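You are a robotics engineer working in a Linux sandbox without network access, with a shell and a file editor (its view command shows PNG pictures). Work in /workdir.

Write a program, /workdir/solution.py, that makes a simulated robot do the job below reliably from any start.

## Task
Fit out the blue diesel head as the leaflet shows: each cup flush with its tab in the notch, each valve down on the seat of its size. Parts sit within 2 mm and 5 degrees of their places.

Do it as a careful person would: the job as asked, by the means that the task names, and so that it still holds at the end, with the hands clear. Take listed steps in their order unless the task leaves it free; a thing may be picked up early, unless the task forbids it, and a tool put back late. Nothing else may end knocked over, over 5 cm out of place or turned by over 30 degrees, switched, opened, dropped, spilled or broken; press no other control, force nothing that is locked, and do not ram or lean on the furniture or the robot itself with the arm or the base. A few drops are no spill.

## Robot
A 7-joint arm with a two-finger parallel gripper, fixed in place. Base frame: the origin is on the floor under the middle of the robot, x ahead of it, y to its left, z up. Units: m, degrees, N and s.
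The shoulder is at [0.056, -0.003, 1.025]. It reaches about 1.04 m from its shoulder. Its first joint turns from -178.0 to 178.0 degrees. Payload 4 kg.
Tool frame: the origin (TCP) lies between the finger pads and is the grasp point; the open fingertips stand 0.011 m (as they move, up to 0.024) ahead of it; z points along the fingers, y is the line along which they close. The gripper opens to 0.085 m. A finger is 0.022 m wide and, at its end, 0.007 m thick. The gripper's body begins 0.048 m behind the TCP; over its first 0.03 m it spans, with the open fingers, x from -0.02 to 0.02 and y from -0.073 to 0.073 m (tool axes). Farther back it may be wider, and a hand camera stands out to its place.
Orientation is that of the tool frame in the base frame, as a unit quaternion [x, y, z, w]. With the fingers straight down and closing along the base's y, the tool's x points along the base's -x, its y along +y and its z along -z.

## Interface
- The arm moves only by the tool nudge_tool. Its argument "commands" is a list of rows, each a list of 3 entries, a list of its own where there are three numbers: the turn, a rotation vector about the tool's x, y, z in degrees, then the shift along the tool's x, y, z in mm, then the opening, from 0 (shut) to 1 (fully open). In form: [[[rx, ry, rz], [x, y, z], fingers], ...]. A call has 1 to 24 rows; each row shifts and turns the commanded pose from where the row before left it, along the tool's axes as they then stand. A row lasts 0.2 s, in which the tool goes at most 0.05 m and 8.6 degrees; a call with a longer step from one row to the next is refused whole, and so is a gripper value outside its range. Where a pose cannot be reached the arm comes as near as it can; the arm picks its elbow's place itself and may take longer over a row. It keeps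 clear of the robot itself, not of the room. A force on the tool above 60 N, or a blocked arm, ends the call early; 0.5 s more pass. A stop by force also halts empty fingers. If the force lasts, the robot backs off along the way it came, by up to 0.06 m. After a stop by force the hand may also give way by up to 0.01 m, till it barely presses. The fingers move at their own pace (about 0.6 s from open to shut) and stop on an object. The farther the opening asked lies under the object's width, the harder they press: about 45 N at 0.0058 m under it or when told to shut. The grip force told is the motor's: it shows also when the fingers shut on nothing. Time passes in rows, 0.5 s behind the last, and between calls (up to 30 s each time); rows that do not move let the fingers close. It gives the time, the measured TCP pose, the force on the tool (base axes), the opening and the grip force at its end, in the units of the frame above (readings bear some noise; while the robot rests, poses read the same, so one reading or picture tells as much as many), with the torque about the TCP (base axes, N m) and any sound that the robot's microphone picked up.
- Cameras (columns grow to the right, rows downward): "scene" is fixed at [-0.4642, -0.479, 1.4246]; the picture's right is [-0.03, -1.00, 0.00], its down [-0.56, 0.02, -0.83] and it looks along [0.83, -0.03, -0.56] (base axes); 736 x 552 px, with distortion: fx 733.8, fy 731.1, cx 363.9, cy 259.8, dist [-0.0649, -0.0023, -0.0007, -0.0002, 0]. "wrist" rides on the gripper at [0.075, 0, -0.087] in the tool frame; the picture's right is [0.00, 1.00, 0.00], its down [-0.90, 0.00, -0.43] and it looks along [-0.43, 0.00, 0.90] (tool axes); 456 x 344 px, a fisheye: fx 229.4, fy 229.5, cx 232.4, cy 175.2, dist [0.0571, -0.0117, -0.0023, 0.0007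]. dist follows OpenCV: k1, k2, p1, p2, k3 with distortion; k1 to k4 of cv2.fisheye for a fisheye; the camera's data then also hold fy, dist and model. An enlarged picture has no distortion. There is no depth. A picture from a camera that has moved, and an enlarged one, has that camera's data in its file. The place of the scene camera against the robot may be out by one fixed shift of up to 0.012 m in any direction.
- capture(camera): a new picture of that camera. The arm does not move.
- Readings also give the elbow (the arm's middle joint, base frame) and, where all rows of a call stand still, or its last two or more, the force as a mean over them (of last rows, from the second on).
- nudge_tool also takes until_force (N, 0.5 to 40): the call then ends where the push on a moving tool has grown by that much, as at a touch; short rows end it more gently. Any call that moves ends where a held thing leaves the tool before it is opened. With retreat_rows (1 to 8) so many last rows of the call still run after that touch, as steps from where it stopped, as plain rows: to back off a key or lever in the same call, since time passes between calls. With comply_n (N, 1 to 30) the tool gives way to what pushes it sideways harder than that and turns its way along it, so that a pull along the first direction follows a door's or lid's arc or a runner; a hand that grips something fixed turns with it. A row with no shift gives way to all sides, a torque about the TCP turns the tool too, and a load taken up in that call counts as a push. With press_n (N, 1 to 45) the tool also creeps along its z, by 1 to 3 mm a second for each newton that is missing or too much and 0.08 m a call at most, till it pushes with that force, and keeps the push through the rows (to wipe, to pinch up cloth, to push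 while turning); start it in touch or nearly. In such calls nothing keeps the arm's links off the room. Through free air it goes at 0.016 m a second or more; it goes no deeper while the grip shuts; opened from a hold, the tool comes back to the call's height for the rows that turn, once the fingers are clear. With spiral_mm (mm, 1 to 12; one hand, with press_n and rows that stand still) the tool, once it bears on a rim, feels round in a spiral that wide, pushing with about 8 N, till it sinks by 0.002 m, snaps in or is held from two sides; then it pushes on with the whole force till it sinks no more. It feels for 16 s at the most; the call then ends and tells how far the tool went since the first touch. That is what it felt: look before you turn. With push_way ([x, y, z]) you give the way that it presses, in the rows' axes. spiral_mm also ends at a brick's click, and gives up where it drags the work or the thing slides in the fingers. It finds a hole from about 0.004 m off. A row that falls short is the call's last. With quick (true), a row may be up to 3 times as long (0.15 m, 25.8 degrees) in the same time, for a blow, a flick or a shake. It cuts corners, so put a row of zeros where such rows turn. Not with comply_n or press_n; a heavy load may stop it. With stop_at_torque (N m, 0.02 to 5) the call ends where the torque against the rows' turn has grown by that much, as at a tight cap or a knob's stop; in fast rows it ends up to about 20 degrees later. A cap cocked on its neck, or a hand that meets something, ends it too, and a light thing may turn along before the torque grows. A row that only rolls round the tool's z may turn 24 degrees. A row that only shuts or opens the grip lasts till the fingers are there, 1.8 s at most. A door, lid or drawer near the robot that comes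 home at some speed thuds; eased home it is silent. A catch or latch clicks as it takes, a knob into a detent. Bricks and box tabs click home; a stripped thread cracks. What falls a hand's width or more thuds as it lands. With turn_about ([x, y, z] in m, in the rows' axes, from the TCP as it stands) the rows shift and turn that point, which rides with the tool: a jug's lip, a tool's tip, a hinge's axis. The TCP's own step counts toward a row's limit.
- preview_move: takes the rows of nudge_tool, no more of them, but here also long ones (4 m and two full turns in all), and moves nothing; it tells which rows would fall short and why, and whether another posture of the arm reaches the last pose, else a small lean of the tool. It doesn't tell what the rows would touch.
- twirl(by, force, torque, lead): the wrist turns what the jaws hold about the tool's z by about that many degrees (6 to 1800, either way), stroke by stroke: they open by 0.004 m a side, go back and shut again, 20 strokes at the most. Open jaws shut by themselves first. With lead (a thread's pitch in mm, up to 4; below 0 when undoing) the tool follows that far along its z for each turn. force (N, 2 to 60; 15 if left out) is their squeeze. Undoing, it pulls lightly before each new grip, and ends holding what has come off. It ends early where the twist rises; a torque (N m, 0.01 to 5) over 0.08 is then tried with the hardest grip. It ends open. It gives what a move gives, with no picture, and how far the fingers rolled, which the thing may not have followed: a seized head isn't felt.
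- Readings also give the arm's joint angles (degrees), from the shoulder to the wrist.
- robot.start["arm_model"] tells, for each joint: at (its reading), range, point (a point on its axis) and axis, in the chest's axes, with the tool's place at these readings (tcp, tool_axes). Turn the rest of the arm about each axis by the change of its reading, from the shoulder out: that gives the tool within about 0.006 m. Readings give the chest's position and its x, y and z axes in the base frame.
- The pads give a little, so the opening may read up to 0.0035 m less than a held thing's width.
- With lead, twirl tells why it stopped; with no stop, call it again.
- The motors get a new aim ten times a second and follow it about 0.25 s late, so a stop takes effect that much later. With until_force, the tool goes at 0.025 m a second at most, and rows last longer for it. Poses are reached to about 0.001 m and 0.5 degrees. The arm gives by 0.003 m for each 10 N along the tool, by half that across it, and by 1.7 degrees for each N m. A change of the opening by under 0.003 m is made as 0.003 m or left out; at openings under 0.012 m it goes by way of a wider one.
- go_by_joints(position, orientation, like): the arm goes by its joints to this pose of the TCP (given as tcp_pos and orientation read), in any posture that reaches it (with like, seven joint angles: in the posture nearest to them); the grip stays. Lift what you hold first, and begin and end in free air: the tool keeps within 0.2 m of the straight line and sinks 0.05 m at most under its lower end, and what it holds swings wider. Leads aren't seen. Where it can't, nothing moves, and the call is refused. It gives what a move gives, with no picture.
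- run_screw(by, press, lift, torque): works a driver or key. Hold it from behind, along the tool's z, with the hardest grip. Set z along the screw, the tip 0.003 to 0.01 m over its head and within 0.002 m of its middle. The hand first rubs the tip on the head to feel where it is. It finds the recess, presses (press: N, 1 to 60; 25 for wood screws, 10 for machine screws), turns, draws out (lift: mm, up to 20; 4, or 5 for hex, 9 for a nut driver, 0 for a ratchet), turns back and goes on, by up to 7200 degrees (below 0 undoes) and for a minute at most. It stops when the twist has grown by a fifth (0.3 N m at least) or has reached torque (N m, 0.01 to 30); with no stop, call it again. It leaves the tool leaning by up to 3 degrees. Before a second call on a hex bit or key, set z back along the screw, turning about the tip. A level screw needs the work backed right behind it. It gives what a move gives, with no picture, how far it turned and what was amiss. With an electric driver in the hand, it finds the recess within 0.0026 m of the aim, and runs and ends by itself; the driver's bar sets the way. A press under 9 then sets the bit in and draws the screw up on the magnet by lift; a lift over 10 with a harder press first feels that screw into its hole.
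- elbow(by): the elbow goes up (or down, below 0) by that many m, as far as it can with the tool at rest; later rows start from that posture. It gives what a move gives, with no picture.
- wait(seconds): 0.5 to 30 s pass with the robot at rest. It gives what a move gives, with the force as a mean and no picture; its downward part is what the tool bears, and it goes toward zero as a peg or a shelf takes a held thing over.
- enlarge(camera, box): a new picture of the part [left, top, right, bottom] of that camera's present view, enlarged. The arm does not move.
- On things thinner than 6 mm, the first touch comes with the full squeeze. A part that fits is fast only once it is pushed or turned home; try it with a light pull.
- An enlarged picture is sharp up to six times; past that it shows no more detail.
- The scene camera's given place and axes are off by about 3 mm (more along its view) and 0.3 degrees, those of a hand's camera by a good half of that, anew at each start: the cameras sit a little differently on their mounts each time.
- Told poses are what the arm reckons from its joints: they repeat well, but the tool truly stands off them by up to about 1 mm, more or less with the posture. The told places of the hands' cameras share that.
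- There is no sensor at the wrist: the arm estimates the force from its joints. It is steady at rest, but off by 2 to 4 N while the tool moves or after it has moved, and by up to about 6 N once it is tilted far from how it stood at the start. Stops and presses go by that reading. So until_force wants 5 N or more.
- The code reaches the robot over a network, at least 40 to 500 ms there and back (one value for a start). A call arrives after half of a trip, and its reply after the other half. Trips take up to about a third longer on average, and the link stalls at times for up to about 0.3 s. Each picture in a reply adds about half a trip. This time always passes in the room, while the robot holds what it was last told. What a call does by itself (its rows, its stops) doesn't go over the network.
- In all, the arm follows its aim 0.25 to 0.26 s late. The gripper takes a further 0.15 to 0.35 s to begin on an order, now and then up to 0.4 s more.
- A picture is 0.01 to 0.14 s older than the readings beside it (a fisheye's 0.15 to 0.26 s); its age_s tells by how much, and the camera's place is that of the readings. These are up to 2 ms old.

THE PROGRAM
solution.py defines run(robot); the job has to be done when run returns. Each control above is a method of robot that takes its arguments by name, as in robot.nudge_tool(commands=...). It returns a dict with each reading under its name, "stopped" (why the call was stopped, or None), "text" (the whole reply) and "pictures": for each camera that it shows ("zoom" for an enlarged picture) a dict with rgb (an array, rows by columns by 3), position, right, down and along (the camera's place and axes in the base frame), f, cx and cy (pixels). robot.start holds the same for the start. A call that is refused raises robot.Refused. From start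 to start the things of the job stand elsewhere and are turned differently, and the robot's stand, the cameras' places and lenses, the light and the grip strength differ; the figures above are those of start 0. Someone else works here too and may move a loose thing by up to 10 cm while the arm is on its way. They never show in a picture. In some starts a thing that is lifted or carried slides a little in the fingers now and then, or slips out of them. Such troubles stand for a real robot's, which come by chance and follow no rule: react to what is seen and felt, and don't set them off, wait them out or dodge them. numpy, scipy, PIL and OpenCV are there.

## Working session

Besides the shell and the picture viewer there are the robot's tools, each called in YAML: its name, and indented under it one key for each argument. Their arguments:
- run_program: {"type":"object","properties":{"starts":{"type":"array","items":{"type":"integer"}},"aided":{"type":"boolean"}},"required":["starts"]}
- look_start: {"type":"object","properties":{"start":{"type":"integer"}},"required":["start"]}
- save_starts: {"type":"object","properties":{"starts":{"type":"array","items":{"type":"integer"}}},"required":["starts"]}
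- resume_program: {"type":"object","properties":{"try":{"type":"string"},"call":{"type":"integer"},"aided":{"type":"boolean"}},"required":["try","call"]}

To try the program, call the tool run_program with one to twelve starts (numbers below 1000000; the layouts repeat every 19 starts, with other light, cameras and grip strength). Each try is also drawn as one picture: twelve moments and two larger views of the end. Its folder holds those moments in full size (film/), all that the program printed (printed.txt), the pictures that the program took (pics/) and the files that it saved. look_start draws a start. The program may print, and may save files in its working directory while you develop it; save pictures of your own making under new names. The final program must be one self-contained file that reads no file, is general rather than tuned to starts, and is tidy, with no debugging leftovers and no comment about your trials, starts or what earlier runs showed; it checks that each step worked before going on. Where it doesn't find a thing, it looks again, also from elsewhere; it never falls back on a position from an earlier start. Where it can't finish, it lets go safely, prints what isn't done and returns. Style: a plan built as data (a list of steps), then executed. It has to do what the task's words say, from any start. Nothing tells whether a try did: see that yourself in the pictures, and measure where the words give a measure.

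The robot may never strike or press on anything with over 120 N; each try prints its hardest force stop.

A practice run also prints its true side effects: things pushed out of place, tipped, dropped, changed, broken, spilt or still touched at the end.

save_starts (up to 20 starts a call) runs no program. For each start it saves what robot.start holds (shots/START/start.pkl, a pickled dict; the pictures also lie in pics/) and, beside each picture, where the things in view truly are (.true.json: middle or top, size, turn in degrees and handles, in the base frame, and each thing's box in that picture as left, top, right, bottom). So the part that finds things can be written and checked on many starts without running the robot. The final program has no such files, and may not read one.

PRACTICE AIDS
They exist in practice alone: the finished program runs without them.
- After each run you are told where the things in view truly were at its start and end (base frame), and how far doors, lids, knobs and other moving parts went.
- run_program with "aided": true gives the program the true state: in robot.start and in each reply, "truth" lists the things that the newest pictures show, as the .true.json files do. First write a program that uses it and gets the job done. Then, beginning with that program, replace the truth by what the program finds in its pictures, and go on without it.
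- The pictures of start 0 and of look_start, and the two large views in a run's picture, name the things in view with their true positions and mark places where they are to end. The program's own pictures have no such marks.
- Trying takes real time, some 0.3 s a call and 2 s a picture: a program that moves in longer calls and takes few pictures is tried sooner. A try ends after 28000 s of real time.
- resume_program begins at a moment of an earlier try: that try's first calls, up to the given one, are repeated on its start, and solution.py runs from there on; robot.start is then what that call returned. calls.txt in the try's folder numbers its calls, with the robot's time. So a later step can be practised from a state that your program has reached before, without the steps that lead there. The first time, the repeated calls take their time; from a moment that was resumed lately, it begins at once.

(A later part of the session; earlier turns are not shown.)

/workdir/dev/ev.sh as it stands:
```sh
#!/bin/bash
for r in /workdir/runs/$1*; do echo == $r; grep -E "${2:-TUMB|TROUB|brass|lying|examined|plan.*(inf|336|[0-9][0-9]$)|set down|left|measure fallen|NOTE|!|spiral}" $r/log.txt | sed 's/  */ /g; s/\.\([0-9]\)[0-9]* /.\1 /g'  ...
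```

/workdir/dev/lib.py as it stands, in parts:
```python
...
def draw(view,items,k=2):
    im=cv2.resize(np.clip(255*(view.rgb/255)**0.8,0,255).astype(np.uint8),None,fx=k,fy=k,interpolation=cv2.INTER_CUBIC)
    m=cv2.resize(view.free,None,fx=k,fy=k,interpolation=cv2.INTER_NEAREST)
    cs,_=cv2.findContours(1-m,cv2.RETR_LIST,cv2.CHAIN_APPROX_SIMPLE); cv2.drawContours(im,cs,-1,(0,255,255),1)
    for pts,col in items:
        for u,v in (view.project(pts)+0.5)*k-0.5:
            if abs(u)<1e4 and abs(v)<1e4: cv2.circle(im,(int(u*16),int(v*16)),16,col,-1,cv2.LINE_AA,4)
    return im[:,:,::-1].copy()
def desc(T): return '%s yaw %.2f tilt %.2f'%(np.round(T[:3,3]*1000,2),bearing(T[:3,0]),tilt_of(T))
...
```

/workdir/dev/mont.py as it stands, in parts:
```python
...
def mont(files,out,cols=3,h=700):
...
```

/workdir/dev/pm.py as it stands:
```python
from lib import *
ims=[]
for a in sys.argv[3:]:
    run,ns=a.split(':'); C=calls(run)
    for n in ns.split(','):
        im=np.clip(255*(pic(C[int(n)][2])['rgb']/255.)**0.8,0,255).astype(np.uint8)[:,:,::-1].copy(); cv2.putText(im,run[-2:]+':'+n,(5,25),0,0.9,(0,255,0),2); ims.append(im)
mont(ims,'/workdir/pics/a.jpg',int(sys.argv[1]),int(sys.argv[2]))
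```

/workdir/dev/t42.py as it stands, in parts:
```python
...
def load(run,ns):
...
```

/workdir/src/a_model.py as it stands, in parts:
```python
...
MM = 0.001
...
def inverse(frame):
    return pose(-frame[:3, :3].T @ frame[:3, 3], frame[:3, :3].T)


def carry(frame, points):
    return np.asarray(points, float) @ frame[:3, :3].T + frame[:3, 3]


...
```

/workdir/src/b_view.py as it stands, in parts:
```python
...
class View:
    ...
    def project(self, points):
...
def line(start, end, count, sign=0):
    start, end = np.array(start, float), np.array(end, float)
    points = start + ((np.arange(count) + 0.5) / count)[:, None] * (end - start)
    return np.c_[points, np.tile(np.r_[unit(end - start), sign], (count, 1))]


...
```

run_program:
  starts: [101,102,103,104,105,106,107,108,109]

```text
start 101: the program ran to its end; ended at 655 s after 380 calls; force stops 0; side effects: none; picture: runs/028_start101/film.png
truly, at the start (base frame, m): large intake valve middle [0.335, -0.427, 0.795], turned -137.0 degrees; small exhaust valve middle [0.375, -0.389, 0.795], turned -137.0 degrees; precombustion cup middle [0.207, -0.533, 0.749], turned -117.0 degrees; large intake valve middle [0.339, -0.35, 0.795], turned -137.0 degrees; small exhaust valve middle [0.295, -0.464, 0.795], turned -137.0 degrees; precombustion cup middle [0.151, -0.605, 0.749], turned -139.0 degrees; large intake valve middle [0.258, -0.424, 0.795], turned -137.0 degrees; small exhaust valve middle [0.298, -0.387, 0.795], turned -137.0 degrees; precombustion cup middle [0.106, -0.675, 0.749], turned -70.0 degrees; valve block middle [0.317, -0.407, 0.76], turned -137.0 degrees
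truly, at the end (base frame, m): large intake valve middle [0.347, -0.618, 0.806], turned -167.0 degrees; small exhaust valve middle [0.376, -0.589, 0.806], turned -158.0 degrees; precombustion cup middle [0.361, -0.545, 0.846], turned -138.0 degrees; large intake valve middle [0.29, -0.674, 0.806], turned -155.0 degrees; small exhaust valve middle [0.319, -0.645, 0.806], turned -158.0 degrees; precombustion cup middle [0.305, -0.602, 0.846], turned -133.0 degrees; large intake valve middle [0.403, -0.561, 0.806], turned -118.0 degrees; small exhaust valve middle [0.263, -0.702, 0.806], turned 180.0 degrees; precombustion cup middle [0.248, -0.658, 0.846], turned -136.0 degrees; leaflet middle [0.415, -0.782, 0.873], turned -137.0 degrees; valve block middle [0.317, -0.407, 0.76], turned -137.0 degrees
cup: it did not come up with the fingers; trying again
cup: it is not where it was seen; trying again
All cups and valves are fitted.

start 102: the program ran to its end; ended at 558 s after 352 calls; force stops 0; side effects: none; picture: runs/028_start102/film.png
truly, at the start (base frame, m): large intake valve middle [0.331, -0.45, 0.795], turned -130.0 degrees; small exhaust valve middle [0.367, -0.408, 0.795], turned -130.0 degrees; precombustion cup middle [0.175, -0.501, 0.749], turned -101.0 degrees; large intake valve middle [0.325, -0.373, 0.795], turned -130.0 degrees; small exhaust valve middle [0.296, -0.492, 0.795], turned -130.0 degrees; precombustion cup middle [0.13, -0.728, 0.749], turned -180.0 degrees; large intake valve middle [0.255, -0.457, 0.795], turned -130.0 degrees; small exhaust valve middle [0.29, -0.415, 0.795], turned -130.0 degrees; precombustion cup middle [0.151, -0.639, 0.749], turned -108.0 degrees; valve block middle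 [0.311, -0.433, 0.76], turned -130.0 degrees
truly, at the end (base frame, m): large intake valve middle [0.347, -0.618, 0.806], turned -149.0 degrees; small exhaust valve middle [0.376, -0.588, 0.806], turned -137.0 degrees; precombustion cup middle [0.305, -0.602, 0.846], turned -133.0 degrees; large intake valve middle [0.291, -0.674, 0.806], turned 180.0 degrees; small exhaust valve middle [0.319, -0.645, 0.806], turned -141.0 degrees; precombustion cup middle [0.361, -0.545, 0.846], turned -133.0 degrees; large intake valve middle [0.404, -0.561, 0.806], turned 179.0 degrees; small exhaust valve middle [0.263, -0.702, 0.806], turned -150.0 degrees; precombustion cup middle [0.248, -0.659, 0.846], turned -132.0 degrees; leaflet middle [0.465, -0.744, 0.873], turned -133.0 degrees; valve block middle [0.311, -0.432, 0.76], turned -130.0 degrees
All cups and valves are fitted.

start 103: the program ran to its end; ended at 579 s after 338 calls; force stops 0; side effects: none; picture: runs/028_start103/film.png
truly, at the start (base frame, m): large intake valve middle [0.345, -0.441, 0.795], turned -128.0 degrees; small exhaust valve middle [0.379, -0.398, 0.795], turned -128.0 degrees; precombustion cup middle [0.236, -0.555, 0.749], turned -111.0 degrees; large intake valve middle [0.337, -0.364, 0.795], turned -128.0 degrees; small exhaust valve middle [0.311, -0.484, 0.795], turned -128.0 degrees; precombustion cup middle [0.15, -0.613, 0.749], turned -170.0 degrees; large intake valve middle [0.269, -0.45, 0.795], turned -128.0 degrees; small exhaust valve middle [0.303, -0.407, 0.795], turned -128.0 degrees; precombustion cup middle [0.068, -0.705, 0.749], turned -96.0 degrees; valve block middle [0.324, -0.424, 0.76], turned -128.0 degrees
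truly, at the end (base frame, m): large intake valve middle [0.404, -0.561, 0.806], turned -161.0 degrees; small exhaust valve middle [0.376, -0.589, 0.806], turned -176.0 degrees; precombustion cup middle [0.248, -0.658, 0.846], turned -133.0 degrees; large intake valve middle [0.29, -0.674, 0.806], turned -178.0 degrees; small exhaust valve middle [0.319, -0.645, 0.806], turned -143.0 degrees; precombustion cup middle [0.362, -0.545, 0.846], turned -136.0 degrees; large intake valve middle [0.347, -0.617, 0.806], turned -144.0 degrees; small exhaust valve middle [0.263, -0.702, 0.806], turned -142.0 degrees; precombustion cup middle [0.305, -0.602, 0.846], turned -137.0 degrees; leaflet middle [0.447, -0.763, 0.873], turned -136.0 degrees; valve block middle [0.324, -0.424, 0.76], turned -128.0 degrees
All cups and valves are fitted.

start 104: the program ran to its end; ended at 485 s after 350 calls; force stops 0; side effects: none; picture: runs/028_start104/film.png
truly, at the start (base frame, m): large intake valve middle [0.318, -0.448, 0.795], turned -134.0 degrees; small exhaust valve middle [0.356, -0.409, 0.795], turned -134.0 degrees; precombustion cup middle [0.184, -0.517, 0.749], turned -77.0 degrees; large intake valve middle [0.318, -0.371, 0.795], turned -134.0 degrees; small exhaust valve middle [0.28, -0.488, 0.795], turned -134.0 degrees; precombustion cup middle [0.224, -0.557, 0.749], turned -136.0 degrees; large intake valve middle [0.241, -0.45, 0.795], turned -134.0 degrees; small exhaust valve middle [0.279, -0.411, 0.795], turned -134.0 degrees; precombustion cup middle [0.106, -0.696, 0.749], turned -93.0 degrees; valve block middle [0.299, -0.429, 0.76], turned -134.0 degrees
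truly, at the end (base frame, m): large intake valve middle [0.347, -0.618, 0.806], turned -173.0 degrees; small exhaust valve middle [0.376, -0.589, 0.806], turned -149.0 degrees; precombustion cup middle [0.361, -0.545, 0.846], turned -138.0 degrees; large intake valve middle [0.403, -0.561, 0.806], turned 107.0 degrees; small exhaust valve middle [0.319, -0.645, 0.806], turned -149.0 degrees; precombustion cup middle [0.248, -0.658, 0.846], turned -136.0 degrees; large intake valve middle [0.29, -0.674, 0.806], turned -150.0 degrees; small exhaust valve middle [0.263, -0.702, 0.806], turned -157.0 degrees; precombustion cup middle [0.305, -0.602, 0.846], turned -136.0 degrees; leaflet middle [0.477, -0.73, 0.873], turned -138.0 degrees; valve block middle [0.299, -0.429, 0.76], turned -134.0 degrees
All cups and valves are fitted.

start 105: the program ran to its end; ended at 337 s after 204 calls; force stops 0; side effects: none; picture: runs/028_start105/film.png
truly, at the start (base frame, m): large intake valve middle [0.303, -0.478, 0.795], turned -144.0 degrees; small exhaust valve middle [0.347, -0.445, 0.795], turned -144.0 degrees; precombustion cup middle [0.161, -0.555, 0.749], turned -105.0 degrees; large intake valve middle [0.315, -0.402, 0.795], turned -144.0 degrees; small exhaust valve middle [0.259, -0.511, 0.795], turned -144.0 degrees; precombustion cup middle [0.122, -0.593, 0.749], turned -152.0 degrees; large intake valve middle [0.227, -0.467, 0.795], turned -144.0 degrees; small exhaust valve middle [0.271, -0.435, 0.795], turned -144.0 degrees; precombustion cup middle [0.073, -0.638, 0.749], turned -44.0 degrees; valve block middle [0.287, -0.456, 0.76], turned -144.0 degrees
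truly, at the end (base frame, m): large intake valve middle [0.303, -0.478, 0.795], turned -144.0 degrees; small exhaust valve middle [0.347, -0.445, 0.795], turned -144.0 degrees; precombustion cup middle [0.222, -0.618, 0.754], turned 170.0 degrees; large intake valve middle [0.315, -0.402, 0.795], turned -144.0 degrees; small exhaust valve middle [0.259, -0.511, 0.795], turned -144.0 degrees; precombustion cup middle [0.361, -0.545, 0.846], turned -136.0 degrees; large intake valve middle [0.227, -0.467, 0.795], turned -144.0 degrees; small exhaust valve middle [0.271, -0.435, 0.795], turned -144.0 degrees; precombustion cup middle [0.305, -0.602, 0.846], turned -132.0 degrees; valve block middle [0.287, -0.456, 0.76], turned -144.0 degrees; leaflet middle [0.448, -0.752, 0.873], turned -133.0 degrees
cup: the arm was stopped on its way: stopped in row 8: the held thing left the tool; the commanded pose is now the measured one; trying again
Stopped at 'fit cup 3': no cup was found that the hand can take.
Not done: fit cup 3; fit large valve 1; fit large valve 2; fit large valve 3; fit small valve 1; fit small valve 2; fit small valve 3; check all nine places.

start 106: the program ran to its end; ended at 481 s after 338 calls; force stops 0; side effects: none; picture: runs/028_start106/film.png
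truly, at the start (base frame, m): large intake valve middle [0.324, -0.453, 0.795], turned -144.0 degrees; small exhaust valve middle [0.368, -0.421, 0.795], turned -144.0 degrees; precombustion cup middle [0.218, -0.576, 0.749], turned -99.0 degrees; large intake valve middle [0.336, -0.377, 0.795], turned -144.0 degrees; small exhaust valve middle [0.28, -0.486, 0.795], turned -144.0 degrees; precombustion cup middle [0.143, -0.56, 0.749], turned -134.0 degrees; large intake valve middle [0.248, -0.442, 0.795], turned -144.0 degrees; small exhaust valve middle [0.292, -0.41, 0.795], turned -144.0 degrees; precombustion cup middle [0.109, -0.692, 0.749], turned -98.0 degrees; valve block middle [0.308, -0.432, 0.76], turned -144.0 degrees
truly, at the end (base frame, m): large intake valve middle [0.347, -0.618, 0.806], turned -171.0 degrees; small exhaust valve middle [0.376, -0.589, 0.806], turned -180.0 degrees; precombustion cup middle [0.248, -0.658, 0.846], turned -136.0 degrees; large intake valve middle [0.29, -0.674, 0.806], turned 171.0 degrees; small exhaust valve middle [0.319, -0.645, 0.806], turned -170.0 degrees; precombustion cup middle [0.305, -0.602, 0.846], turned -135.0 degrees; large intake valve middle [0.403, -0.561, 0.806], turned 81.0 degrees; small exhaust valve middle [0.263, -0.702, 0.806], turned -180.0 degrees; precombustion cup middle [0.361, -0.545, 0.846], turned -134.0 degrees; leaflet middle [0.467, -0.743, 0.873], turned -135.0 degrees; valve block middle [0.308, -0.432, 0.76], turned -144.0 degrees
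All cups and valves are fitted.

start 107: the program ran to its end; ended at 541 s after 367 calls; force stops 0; side effects: none; picture: runs/028_start107/film.png
truly, at the start (base frame, m): large intake valve middle [0.32, -0.445, 0.795], turned -141.0 degrees; small exhaust valve middle [0.363, -0.41, 0.795], turned -141.0 degrees; precombustion cup middle [0.148, -0.719, 0.749], turned -120.0 degrees; large intake valve middle [0.329, -0.368, 0.795], turned -141.0 degrees; small exhaust valve middle [0.277, -0.479, 0.795], turned -141.0 degrees; precombustion cup middle [0.247, -0.551, 0.749], turned -166.0 degrees; large intake valve middle [0.243, -0.437, 0.795], turned -141.0 degrees; small exhaust valve middle [0.286, -0.403, 0.795], turned -141.0 degrees; precombustion cup middle [0.151, -0.605, 0.749], turned -107.0 degrees
truly, at the end (base frame, m): large intake valve middle [0.29, -0.674, 0.806], turned -180.0 degrees; small exhaust valve middle [0.376, -0.589, 0.806], turned -157.0 degrees; precombustion cup middle [0.248, -0.658, 0.846], turned -132.0 degrees; large intake valve middle [0.347, -0.618, 0.806], turned 102.0 degrees; small exhaust valve middle [0.319, -0.645, 0.806], turned -171.0 degrees; precombustion cup middle [0.362, -0.545, 0.846], turned -134.0 degrees; large intake valve middle [0.403, -0.561, 0.806], turned -129.0 degrees; small exhaust valve middle [0.263, -0.702, 0.806], turned -180.0 degrees; precombustion cup middle [0.305, -0.602, 0.846], turned -134.0 degrees; leaflet middle [0.449, -0.754, 0.873], turned -133.0 degrees; valve block middle [0.303, -0.424, 0.76], turned -141.0 degrees
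All cups and valves are fitted.

start 108: the program ran to its end; ended at 545 s after 374 calls; force stops 0; side effects: none; picture: runs/028_start108/film.png
truly, at the start (base frame, m): large intake valve middle [0.331, -0.463, 0.795], turned -153.0 degrees; small exhaust valve middle [0.38, -0.438, 0.795], turned -153.0 degrees; precombustion cup middle [0.198, -0.569, 0.749], turned -88.0 degrees; large intake valve middle [0.355, -0.39, 0.795], turned -153.0 degrees; small exhaust valve middle [0.283, -0.488, 0.795], turned -153.0 degrees; precombustion cup middle [0.149, -0.629, 0.749], turned -175.0 degrees; large intake valve middle [0.258, -0.44, 0.795], turned -153.0 degrees; small exhaust valve middle [0.307, -0.415, 0.795], turned -153.0 degrees; precombustion cup middle [0.116, -0.768, 0.749], turned -43.0 degrees; valve block middle [0.319, -0.439, 0.76], turned -153.0 degrees
truly, at the end (base frame, m): large intake valve middle [0.29, -0.674, 0.806], turned -178.0 degrees; small exhaust valve middle [0.376, -0.589, 0.806], turned -161.0 degrees; precombustion cup middle [0.248, -0.658, 0.846], turned -135.0 degrees; large intake valve middle [0.347, -0.618, 0.806], turned 146.0 degrees; small exhaust valve middle [0.319, -0.645, 0.806], turned -164.0 degrees; precombustion cup middle [0.361, -0.545, 0.846], turned -136.0 degrees; large intake valve middle [0.404, -0.561, 0.806], turned 56.0 degrees; small exhaust valve middle [0.263, -0.702, 0.806], turned -171.0 degrees; precombustion cup middle [0.305, -0.602, 0.846], turned -134.0 degrees; leaflet middle [0.458, -0.744, 0.873], turned -135.0 degrees; valve block middle [0.319, -0.439, 0.76], turned -153.0 degrees
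cup: it is not where it was seen; trying again
All cups and valves are fitted.

start 109: the program ran to its end; ended at 621 s after 392 calls; force stops 0; side effects: none; picture: runs/028_start109/film.png
truly, at the start (base frame, m): large intake valve middle [0.36, -0.432, 0.795], turned -134.0 degrees; small exhaust valve middle [0.398, -0.393, 0.795], turned -134.0 degrees; precombustion cup middle [0.229, -0.549, 0.749], turned -112.0 degrees; large intake valve middle [0.36, -0.355, 0.795], turned -134.0 degrees; small exhaust valve middle [0.321, -0.472, 0.795], turned -134.0 degrees; precombustion cup middle [0.127, -0.715, 0.749], turned 179.0 degrees; large intake valve middle [0.283, -0.434, 0.795], turned -134.0 degrees; small exhaust valve middle [0.321, -0.395, 0.795], turned -134.0 degrees; precombustion cup middle [0.133, -0.581, 0.749], turned -95.0 degrees; valve block middle [0.341, -0.414, 0.76], turned -134.0 degrees
truly, at the end (base frame, m): large intake valve middle [0.404, -0.561, 0.806], turned -60.0 degrees; small exhaust valve middle [0.376, -0.589, 0.806], turned -166.0 degrees; precombustion cup middle [0.248, -0.658, 0.846], turned -134.0 degrees; large intake valve middle [0.347, -0.617, 0.806], turned -145.0 degrees; small exhaust valve middle [0.263, -0.702, 0.806], turned -158.0 degrees; precombustion cup middle [0.362, -0.545, 0.846], turned -135.0 degrees; large intake valve middle [0.29, -0.674, 0.806], turned 177.0 degrees; small exhaust valve middle [0.319, -0.645, 0.806], turned -149.0 degrees; precombustion cup middle [0.305, -0.602, 0.846], turned -134.0 degrees; leaflet middle [0.476, -0.725, 0.873], turned -137.0 degrees; valve block middle [0.341, -0.414, 0.76], turned -134.0 degrees
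large valve: the arm fell short of its goal; trying again
All cups and valves are fitted.
```

```bash
cd /workdir; dev/ev.sh 028_start105 "TROUB|brass|examined|plan|NOTE|gripped|top in|upright cup" 230 | tail -32; grep -n "fell short" -B8 -A6 runs/028_start109/log.txt | cut -c1-200; tail -45 runs/028_start105/calls.txt | cut -c1-60 | grep -E "capture|enlarge" | tr '\n' ';'
```

```text
[24 42s] brass [(0.48, [247, -533, 751]), (0.48, [-53, -783, 751]), (0.45, [367, -441, 751]), (0.42, [202, -471, 751]), (0.42, [-81, -818, 751]), (0.34, [329, -376, 751]), (0.31, [159, -566, 751]), (0.31, [239, -446, 751]), (0.3, 
[24 42s] plan [ 74.3 -637.1 757.71] yaw -130.0 tilt 0.0 cost 3.5 2.9 grip 76 lean 0.0 swing -29.2 0
[24 42s] plan [ 122.3 -596.0 757.71] yaw 120.0 tilt 0.0 cost 12.2 8.2 grip 122 lean 8.0 swing -11.1 0
[32 60s] top in hand [-0.7 1.2 0. -0. 0. 0.28] 0.993
[32 60s] gripped 0.0 [-0.5, -1.0, 1.4] [-0.6 -0.7 14.29] [ 74.3 -637.6 757.7 ] 
[35 67s] top in hand [ 0. -0.0 0.0 -0. 0. -0.6 ] 0.962
[70 131s] upright cup [ 161.6 -557.2 757.71] yaw 160.0 tilt 0.0 0.9 0.215
[70 131s] upright cup [ 123.6 -596.4 757.71] yaw 120.0 tilt 0.0 0.9 0.209
[70 131s] plan [ 161.6 -557.2 757.71] yaw 160.0 tilt 0.0 cost 1.5 0.9 grip 85 lean 0.0 swing -102.3 0
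[70 131s] plan [ 123.6 -596.4 757.71] yaw 120.0 tilt 0.0 cost 5.9 5.6 grip 103 lean 0.0 swing -126.0 0
[77 147s] top in hand [ 0.2 1.0 0. -0. 0. 0.22] 0.982
[77 147s] gripped 0.0 [0.3, 0.2, 1.1] [ 0.5 -0.7 14.49] [ 162.2 -557.8 757.79] 
[79 151s] NOTE nudge_tool ['heard: thud', 'stopped in row 8: the held thing left the tool; the commanded pose is now the measured one']
[79 151s] TROUBLE the arm was stopped on its way: stopped in row 8: the held thing left the tool; the commanded pose is now the measured one
[92 167s] upright cup [ 122.4 -595.8 757.71] yaw 120.0 tilt 0.0 0.9 0.179
[92 167s] brass [(0.68, [217, -618, 751]), (0.48, [247, -533, 751]), (0.46, [-53, -783, 751]), (0.43, [369, -441, 751]), (0.43, [202, -471, 751]), (0.39, [-81, -818, 751]), (0.36, [332, -376, 751]), (0.29, [239, -446, 751]), (0.28
[92 167s] plan [ 122.4 -595.8 757.71] yaw 120.0 tilt 0.0 cost 0.9 0.6 grip 103 lean 0.0 swing -125.9 0
[98 181s] top in hand [ 0.2 1.2 -0. -0. 0. 0.18] 0.964
[98 181s] gripped 0.0 [0.0, -1.0, 1.0] [ 0.2 -0.7 15.09] [ 122.0 -596.9 757.97] 
[101 187s] top in hand [-0. 0. -0.0 -0. 0. -0.04] 0.980
[119 210s] brass [(0.7, [217, -618, 751]), (0.47, [247, -533, 751]), (0.46, [-53, -783, 751]), (0.43, [202, -471, 751]), (0.42, [-81, -818, 751]), (0.42, [369, -443, 751]), (0.35, [332, -376, 751]), (0.29, [239, -446, 751]), (0.28
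[128 222s] examined cup [ 217.8 -627.5 753.57] yaw -10.5 tilt 89.8 middle [ 219.4 -618.7 753.56] x [ 0.4 -0.0 -0.89] 0.7 
[128 222s] plan [ 217.8 -627.5 753.57] yaw -10.5 tilt 89.8 cost inf inf grip 0 lean 58.3 swing -18.8 420
[137 232s] examined cup [ 262.7 -535.3 765.9 ] yaw -137.6 tilt 89.7 middle [ 256.6 -528.6 765.86] x [-0.7 -0.6 -0.16] 0.4 
[146 246s] examined cup [ -57.8 -783.4 756.6 ] yaw -66.8 tilt 89.1 middle [ -49.7 -779.4 756.46] x [ 0.1 -0.2 -0.95] 0.4 
[155 258s] examined cup [ 197.9 -481.2 748.47] yaw -48.7 tilt 96.0 middle [ 205.1 -475.9 749.42] x [ 0.5 -0.5 -0.63] 0.2 
[167 278s] brass [(0.68, [217, -621, 751]), (0.54, [247, -536, 751]), (0.48, [-53, -783, 751]), (0.46, [314, -488, 751]), (0.41, [202, -473, 751]), (0.39, [287, -593, 866]), (0.39, [-81, -816, 751]), (0.35, [327, -383, 751]), (0.2
[176 293s] examined cup [ 218.0 -627.3 753.31] yaw -10.5 tilt 90.0 middle [ 219.7 -618.4 753.31] x [ 0.4 -0.0 -0.89] 0.8 
[176 293s] plan [ 218.0 -627.3 753.31] yaw -10.5 tilt 90.0 cost inf inf grip 0 lean 58.4 swing -18.9 420
[185 303s] examined cup [ 260.1 -537.2 766.99] yaw -137.7 tilt 86.9 middle [ 254.8 -530. 766.52] x [-0.3 -0.3 -0.89] 0.4 
[194 317s] examined cup [ -43.2 -773.5 755.62] yaw -62.2 tilt 88.2 middle [ -51.2 -777.6 755.34] x [ 0.4 -0.8 -0.36] 0.4 
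[203 330s] examined cup [ 328.3 -482.6 759.87] yaw -154.7 tilt 149.0 middle [ 324.5 -480.0 767.6 ] x [-0.8 -0.4 -0.29] 0.3 
125-[197 316s] upright small valve [ 321.36 -470.45  844.03] yaw 0.00 tilt 0.00 0.938 1.014
126-[197 316s] upright small valve [ 321.22 -393.81  844.03] yaw 0.00 tilt 0.00 0.820 0.769
127-[197 316s] upright small valve [ 397.22 -391.83  844.03] yaw 0.00 tilt 0.00 0.827 0.718
128-[197 316s] plan [ 359.46 -431.59  844.03] yaw 0.00 tilt 0.00 cost 14.867 14.867 grip 0 lean 20.000 swing 137.247 0
129-[201 329s] measure large valve [ 359.61 -432.19  844.03] yaw -0.00 tilt 0.00 0.919 0.861 [ 0.16 -0.6  -0.  ] 
130-[205 335s] top in hand [ 2.03  0.46 -0.    0.   -0.    0.  ] 0.883
131-[205 335s] gripped 0.034 [0.1, 0.1, 1.1] [ 2.25 -0.56  5.11] [ 358.71 -431.61  844.61] 
132-[208 345s] NOTE nudge_tool ['out of reach, approached as far as the arm can: row 3 (row 3: joint 6 at its end (1 is at the shoulder); short by 0.002 m and 7.0 degrees)']
133:[209 346s] TROUBLE the arm fell short of its goal
134-[213 360s] set down [  17.09 -691.6   761.53] yaw -27.05 tilt 81.71 for [  17.2  -689.3   761.95] yaw -30.00 tilt 81.58 [0.7, 0.3, 4.3] 0.034 
135-[216 364s] left 
136-[221 377s] head here [ 0.57  0.11 -0.57] [ 324.11 -619.82  854.53] yaw 45.15 tilt 0.13 0.978
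137-[222 377s] check large valve 2 [ 0.02 -0.02  2.47] -0.000 0.400 0.720 
138-[230 387s] upright small valve [ 321.7  -471.27  844.03] yaw 0.00 tilt 0.00 0.934 1.022
139-[230 387s] upright small valve [ 397.71 -391.84  844.03] yaw 0.00 tilt 0.00 0.820 0.745
161 270.2 s capture;163 272.8 s capture;165 275.3 s capture;167 278.0 s capture;169 288.3 s capture;170 288.5 s enlarge;172 290.7 s capture;173 290.9 s enlarge;175 293.4 s capture;176 293.6 s enlarge;178 297.6 s capture;179 297.9 s enlarge;181 300.6 s capture;182 300.9 s enlarge;184 303.3 s capture;185 303.5 s enlarge;187 312.6 s capture;188 312.8 s enlarge;190 314.7 s capture;191 314.9 s enlarge;193 317.4 s capture;194 317.6 s enlarge;196 325.0 s capture;197 325.2 s enlarge;199 327.9 s capture;200 328.1 s enlarge;202 330.6 s capture;203 330.8 s enlarge;
```

```bash
cd /workdir/dev; python3 pm.py 3 420 028_start105:121,124,127,122,125,128
```

```text
(no output)
```

View /workdir/pics/a.jpg

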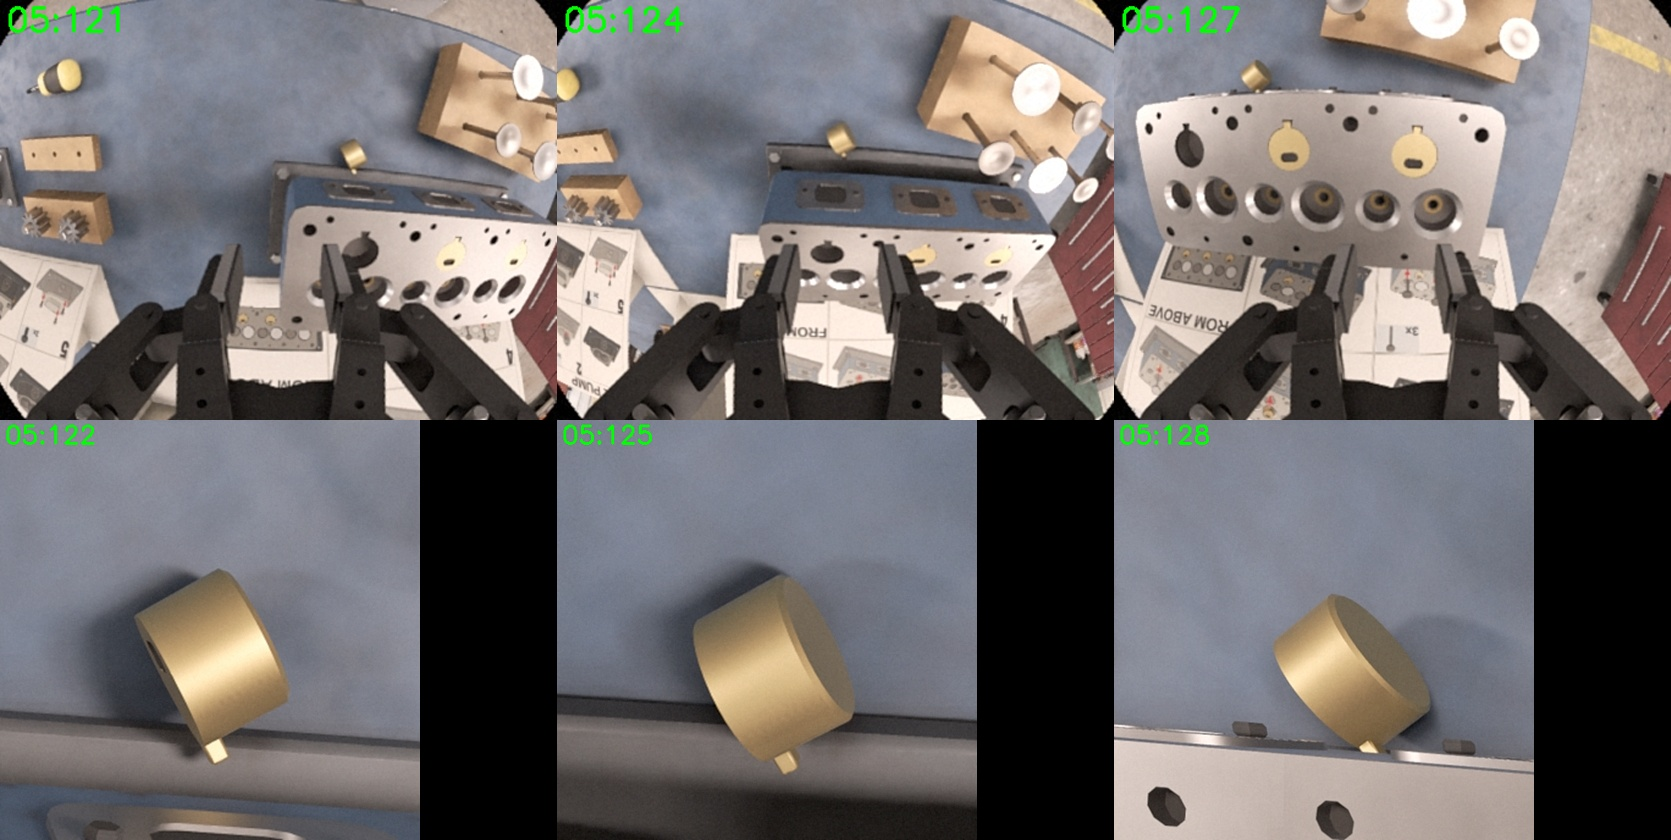

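```bash
cd /workdir/dev; cat > t62.py <<'E'
from t42 import *
C,hand,head,views=load('028_start105',[121,124,122,125])
print(desc(head), carry(inverse(head),(0.222,-0.618,0.754)))
ims=[]
for v in views:
    items=[]
    for (x,y,z),col in (((153,62,-101),(255,0,0)),((153,62,-115),(0,255,0)),((135,60,0),(255,255,0))):
        x*=MM;y*=MM;z*=MM
        P=np.vstack([line((-x,s*y,z),(x,s*y,z),60)[:,:3] for s in(1,-1)]+[line((s*x,-y,z),(s*x,y,z),30)[:,:3] for s in(1,-1)])
        items.append((carry(head,P),col))
    im=draw(v,items,3 if v.lens=='fisheye' else 1)
    if v.lens=='fisheye':
        c=(v.project(carry(head,(-0.05,0.06,-0.09)))*3).astype(int); im=im[max(c[1]-250,0):c[1]+250,max(c[0]-400,0):c[0]+400]
    ims.append(im)
mont(ims,'/workdir/pics/a.jpg',2,480)
E
python3 t62.py
```

```text
[ 323.79 -621.9   854.7 ] yaw 45.01 tilt 0.00 [-0.0692  0.0747 -0.1007]
```

View /workdir/pics/a.jpg

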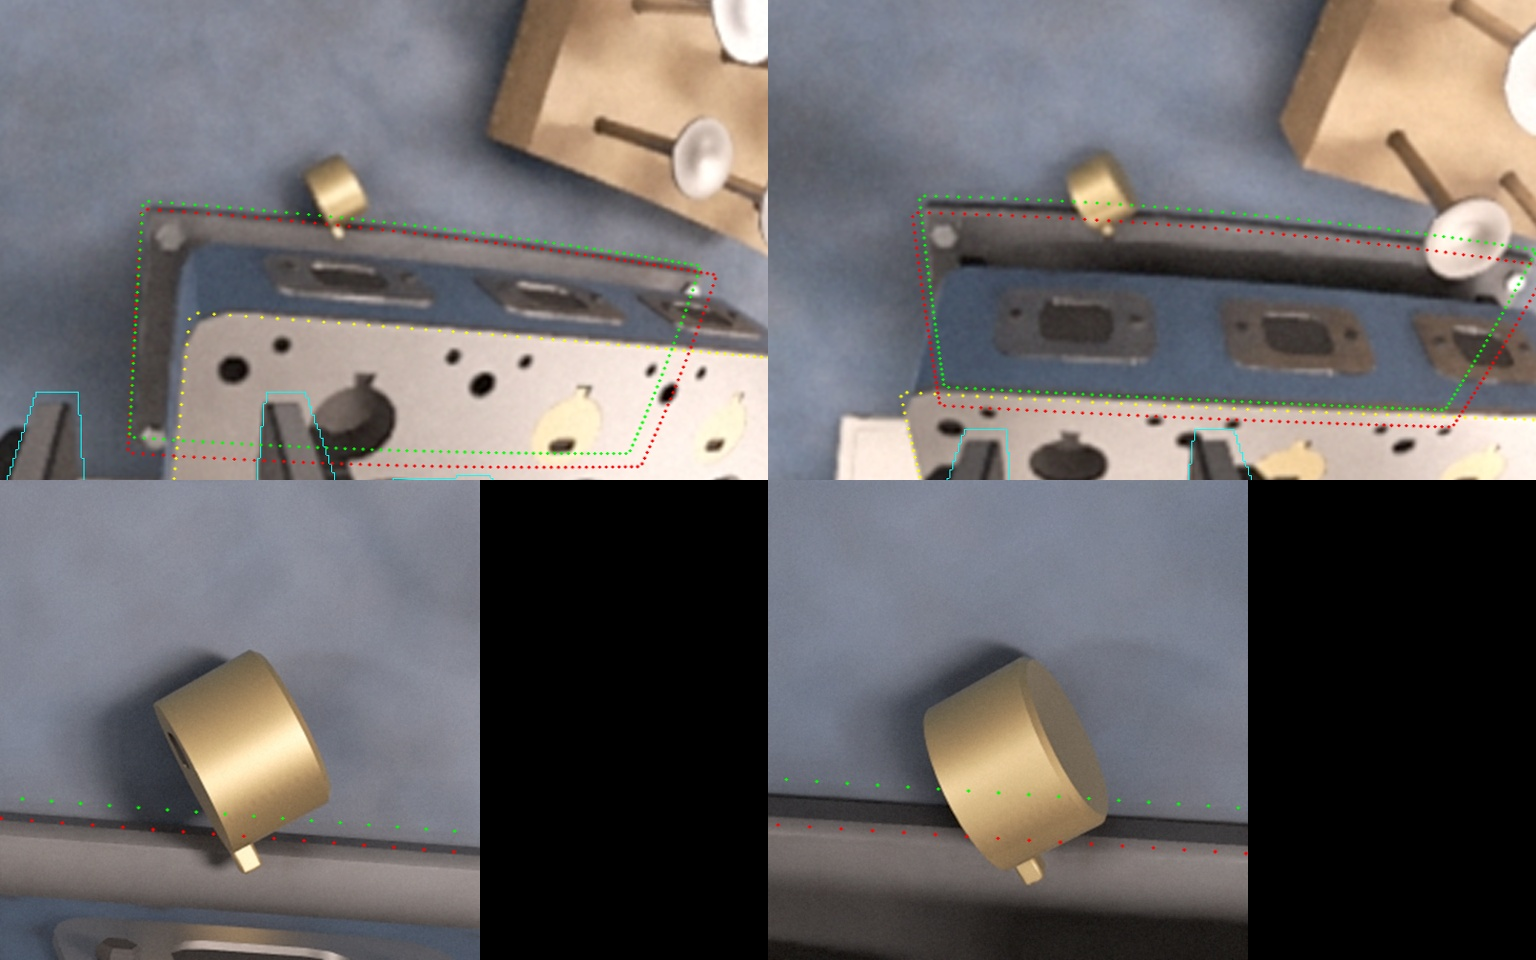

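```bash
cd /workdir/dev; cat t58.py; cat exp_drop.py; cat > t63.py <<'E'
from t42 import *
C,hand,head,views=load('028_start105',[113,115,117,119,121,124,127,157,159,161,163,165,167])
ims=[]
for i,c3 in ((3,(-0.14,0.0,-0.1)),(11,(-0.14,0.0,-0.1)),(0,(0.14,0.03,-0.1)),(8,(0.14,0.03,-0.1)),(10,(-0.1,0.06,-0.06)),(9,(0.05,0.06,-0.06))):
    v=views[i]; items=[]
    for (x,y,z),col in (((150,58,-107),(255,0,0)),((150,58,-115),(0,255,0)),((135,60,0),(255,255,0)),((135,60,-80),(255,0,255))):
        x*=MM;y*=MM;z*=MM
        P=np.vstack([line((-x,s*y,z),(x,s*y,z),40)[:,:3] for s in(1,)]+[line((s*x,-y,z),(s*x,y,z),16)[:,:3] for s in(1,-1)])
        items.append((carry(head,P),col))
    im=draw(v,items,4); im=cv2.copyMakeBorder(im,300,300,300,300,0)
    c=(v.project(carry(head,c3))*4).astype(int)+300; ims.append(im[c[1]-240:c[1]+240,c[0]-270:c[0]+270])
mont(ims,'/workdir/pics/a.jpg',3,480)
E
python3 t63.py
```

```text
from t42 import *
g=Room.__init__.__globals__; g['log']=lambda *a:None
for run in sys.argv[1:]:
    C=calls(run); L=logof(run)
    n0=int([l for l in L if 'upright cup' in l][0][1:].split()[0])
    C,hand,head,views=load(run,[n0-4,n0-2,n0])
    room=Room(head,views,KINDS)
    for kind in KINDS:
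        G=[x for x in GRIPS[kind] if x.final]; G=G if kind is not CUP else G[::37]
        out=[]
        part=head@level((0,0,0.12),0); space=Space(room,kind,part)
        rests=[lifted(r,4*MM) for r in resting_poses(hand,space,kind)]
        for gr in G:
            o=[]
            for slide in (0,8,18):
                c=efforts(hand,space,rests,[Grip(lifted(gr.tool,slide*MM),gr.width,0)]); o.append('%.0f'%np.min(c))
            out.append('/'.join(o))
        print(run,kind.name,len(rests),out)

def tumble(job, kind, seed):
    hand = job.hand
    rng = np.random.default_rng(int(abs(job.robot.start["pictures"]["scene"]["f"]) * 1000) + seed)
    for _ in range(4):
        try:
            job.survey(SURVEYS[0])
            parts = job.room.upright[kind]
            if not parts: return
            part = parts[rng.integers(len(parts))]
            move = job.approach(kind, job.plan(kind, part))
            job.pick(kind, move)
            at = hand.pose[:3, 3].copy()
            if kind is not CUP or rng.random() < 0.5:
                at = carry(job.head, (rng.uniform(-0.2, -0.06), rng.uniform(0.13, 0.17), 0))
            at[2] = job.room.bench + (rng.uniform(0.07, 0.11) if kind is CUP else 0.14)
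            if kind is CUP and np.linalg.norm(at[:2]) > 0.72: at[:2] *= 0.72 / np.linalg.norm(at[:2])
            job.travel(stance(at, hand.outward(at) + rng.uniform(-150, -130), TILT(rng) if kind is CUP else rng.uniform(10, 30)), kind)
            hand.set_jaws(0.06); job.held = None
            hand.rest(5)
            hand.shift(UP * 0.04, 0.02)
            log("TUMBLED", desc(hand.pose))
            return
        except Trouble as t:
            log("TROUBLE in tumble", t); job.let_go(kind)
def TILT(rng): return rng.uniform(25, 45)
PLAN = PLAN[:3] + [step for kind in KINDS for step in [("tumble", tumble, (kind, 0))] + [("fit", Job.fit, (kind,))] * 3] + PLAN[-1:]
```

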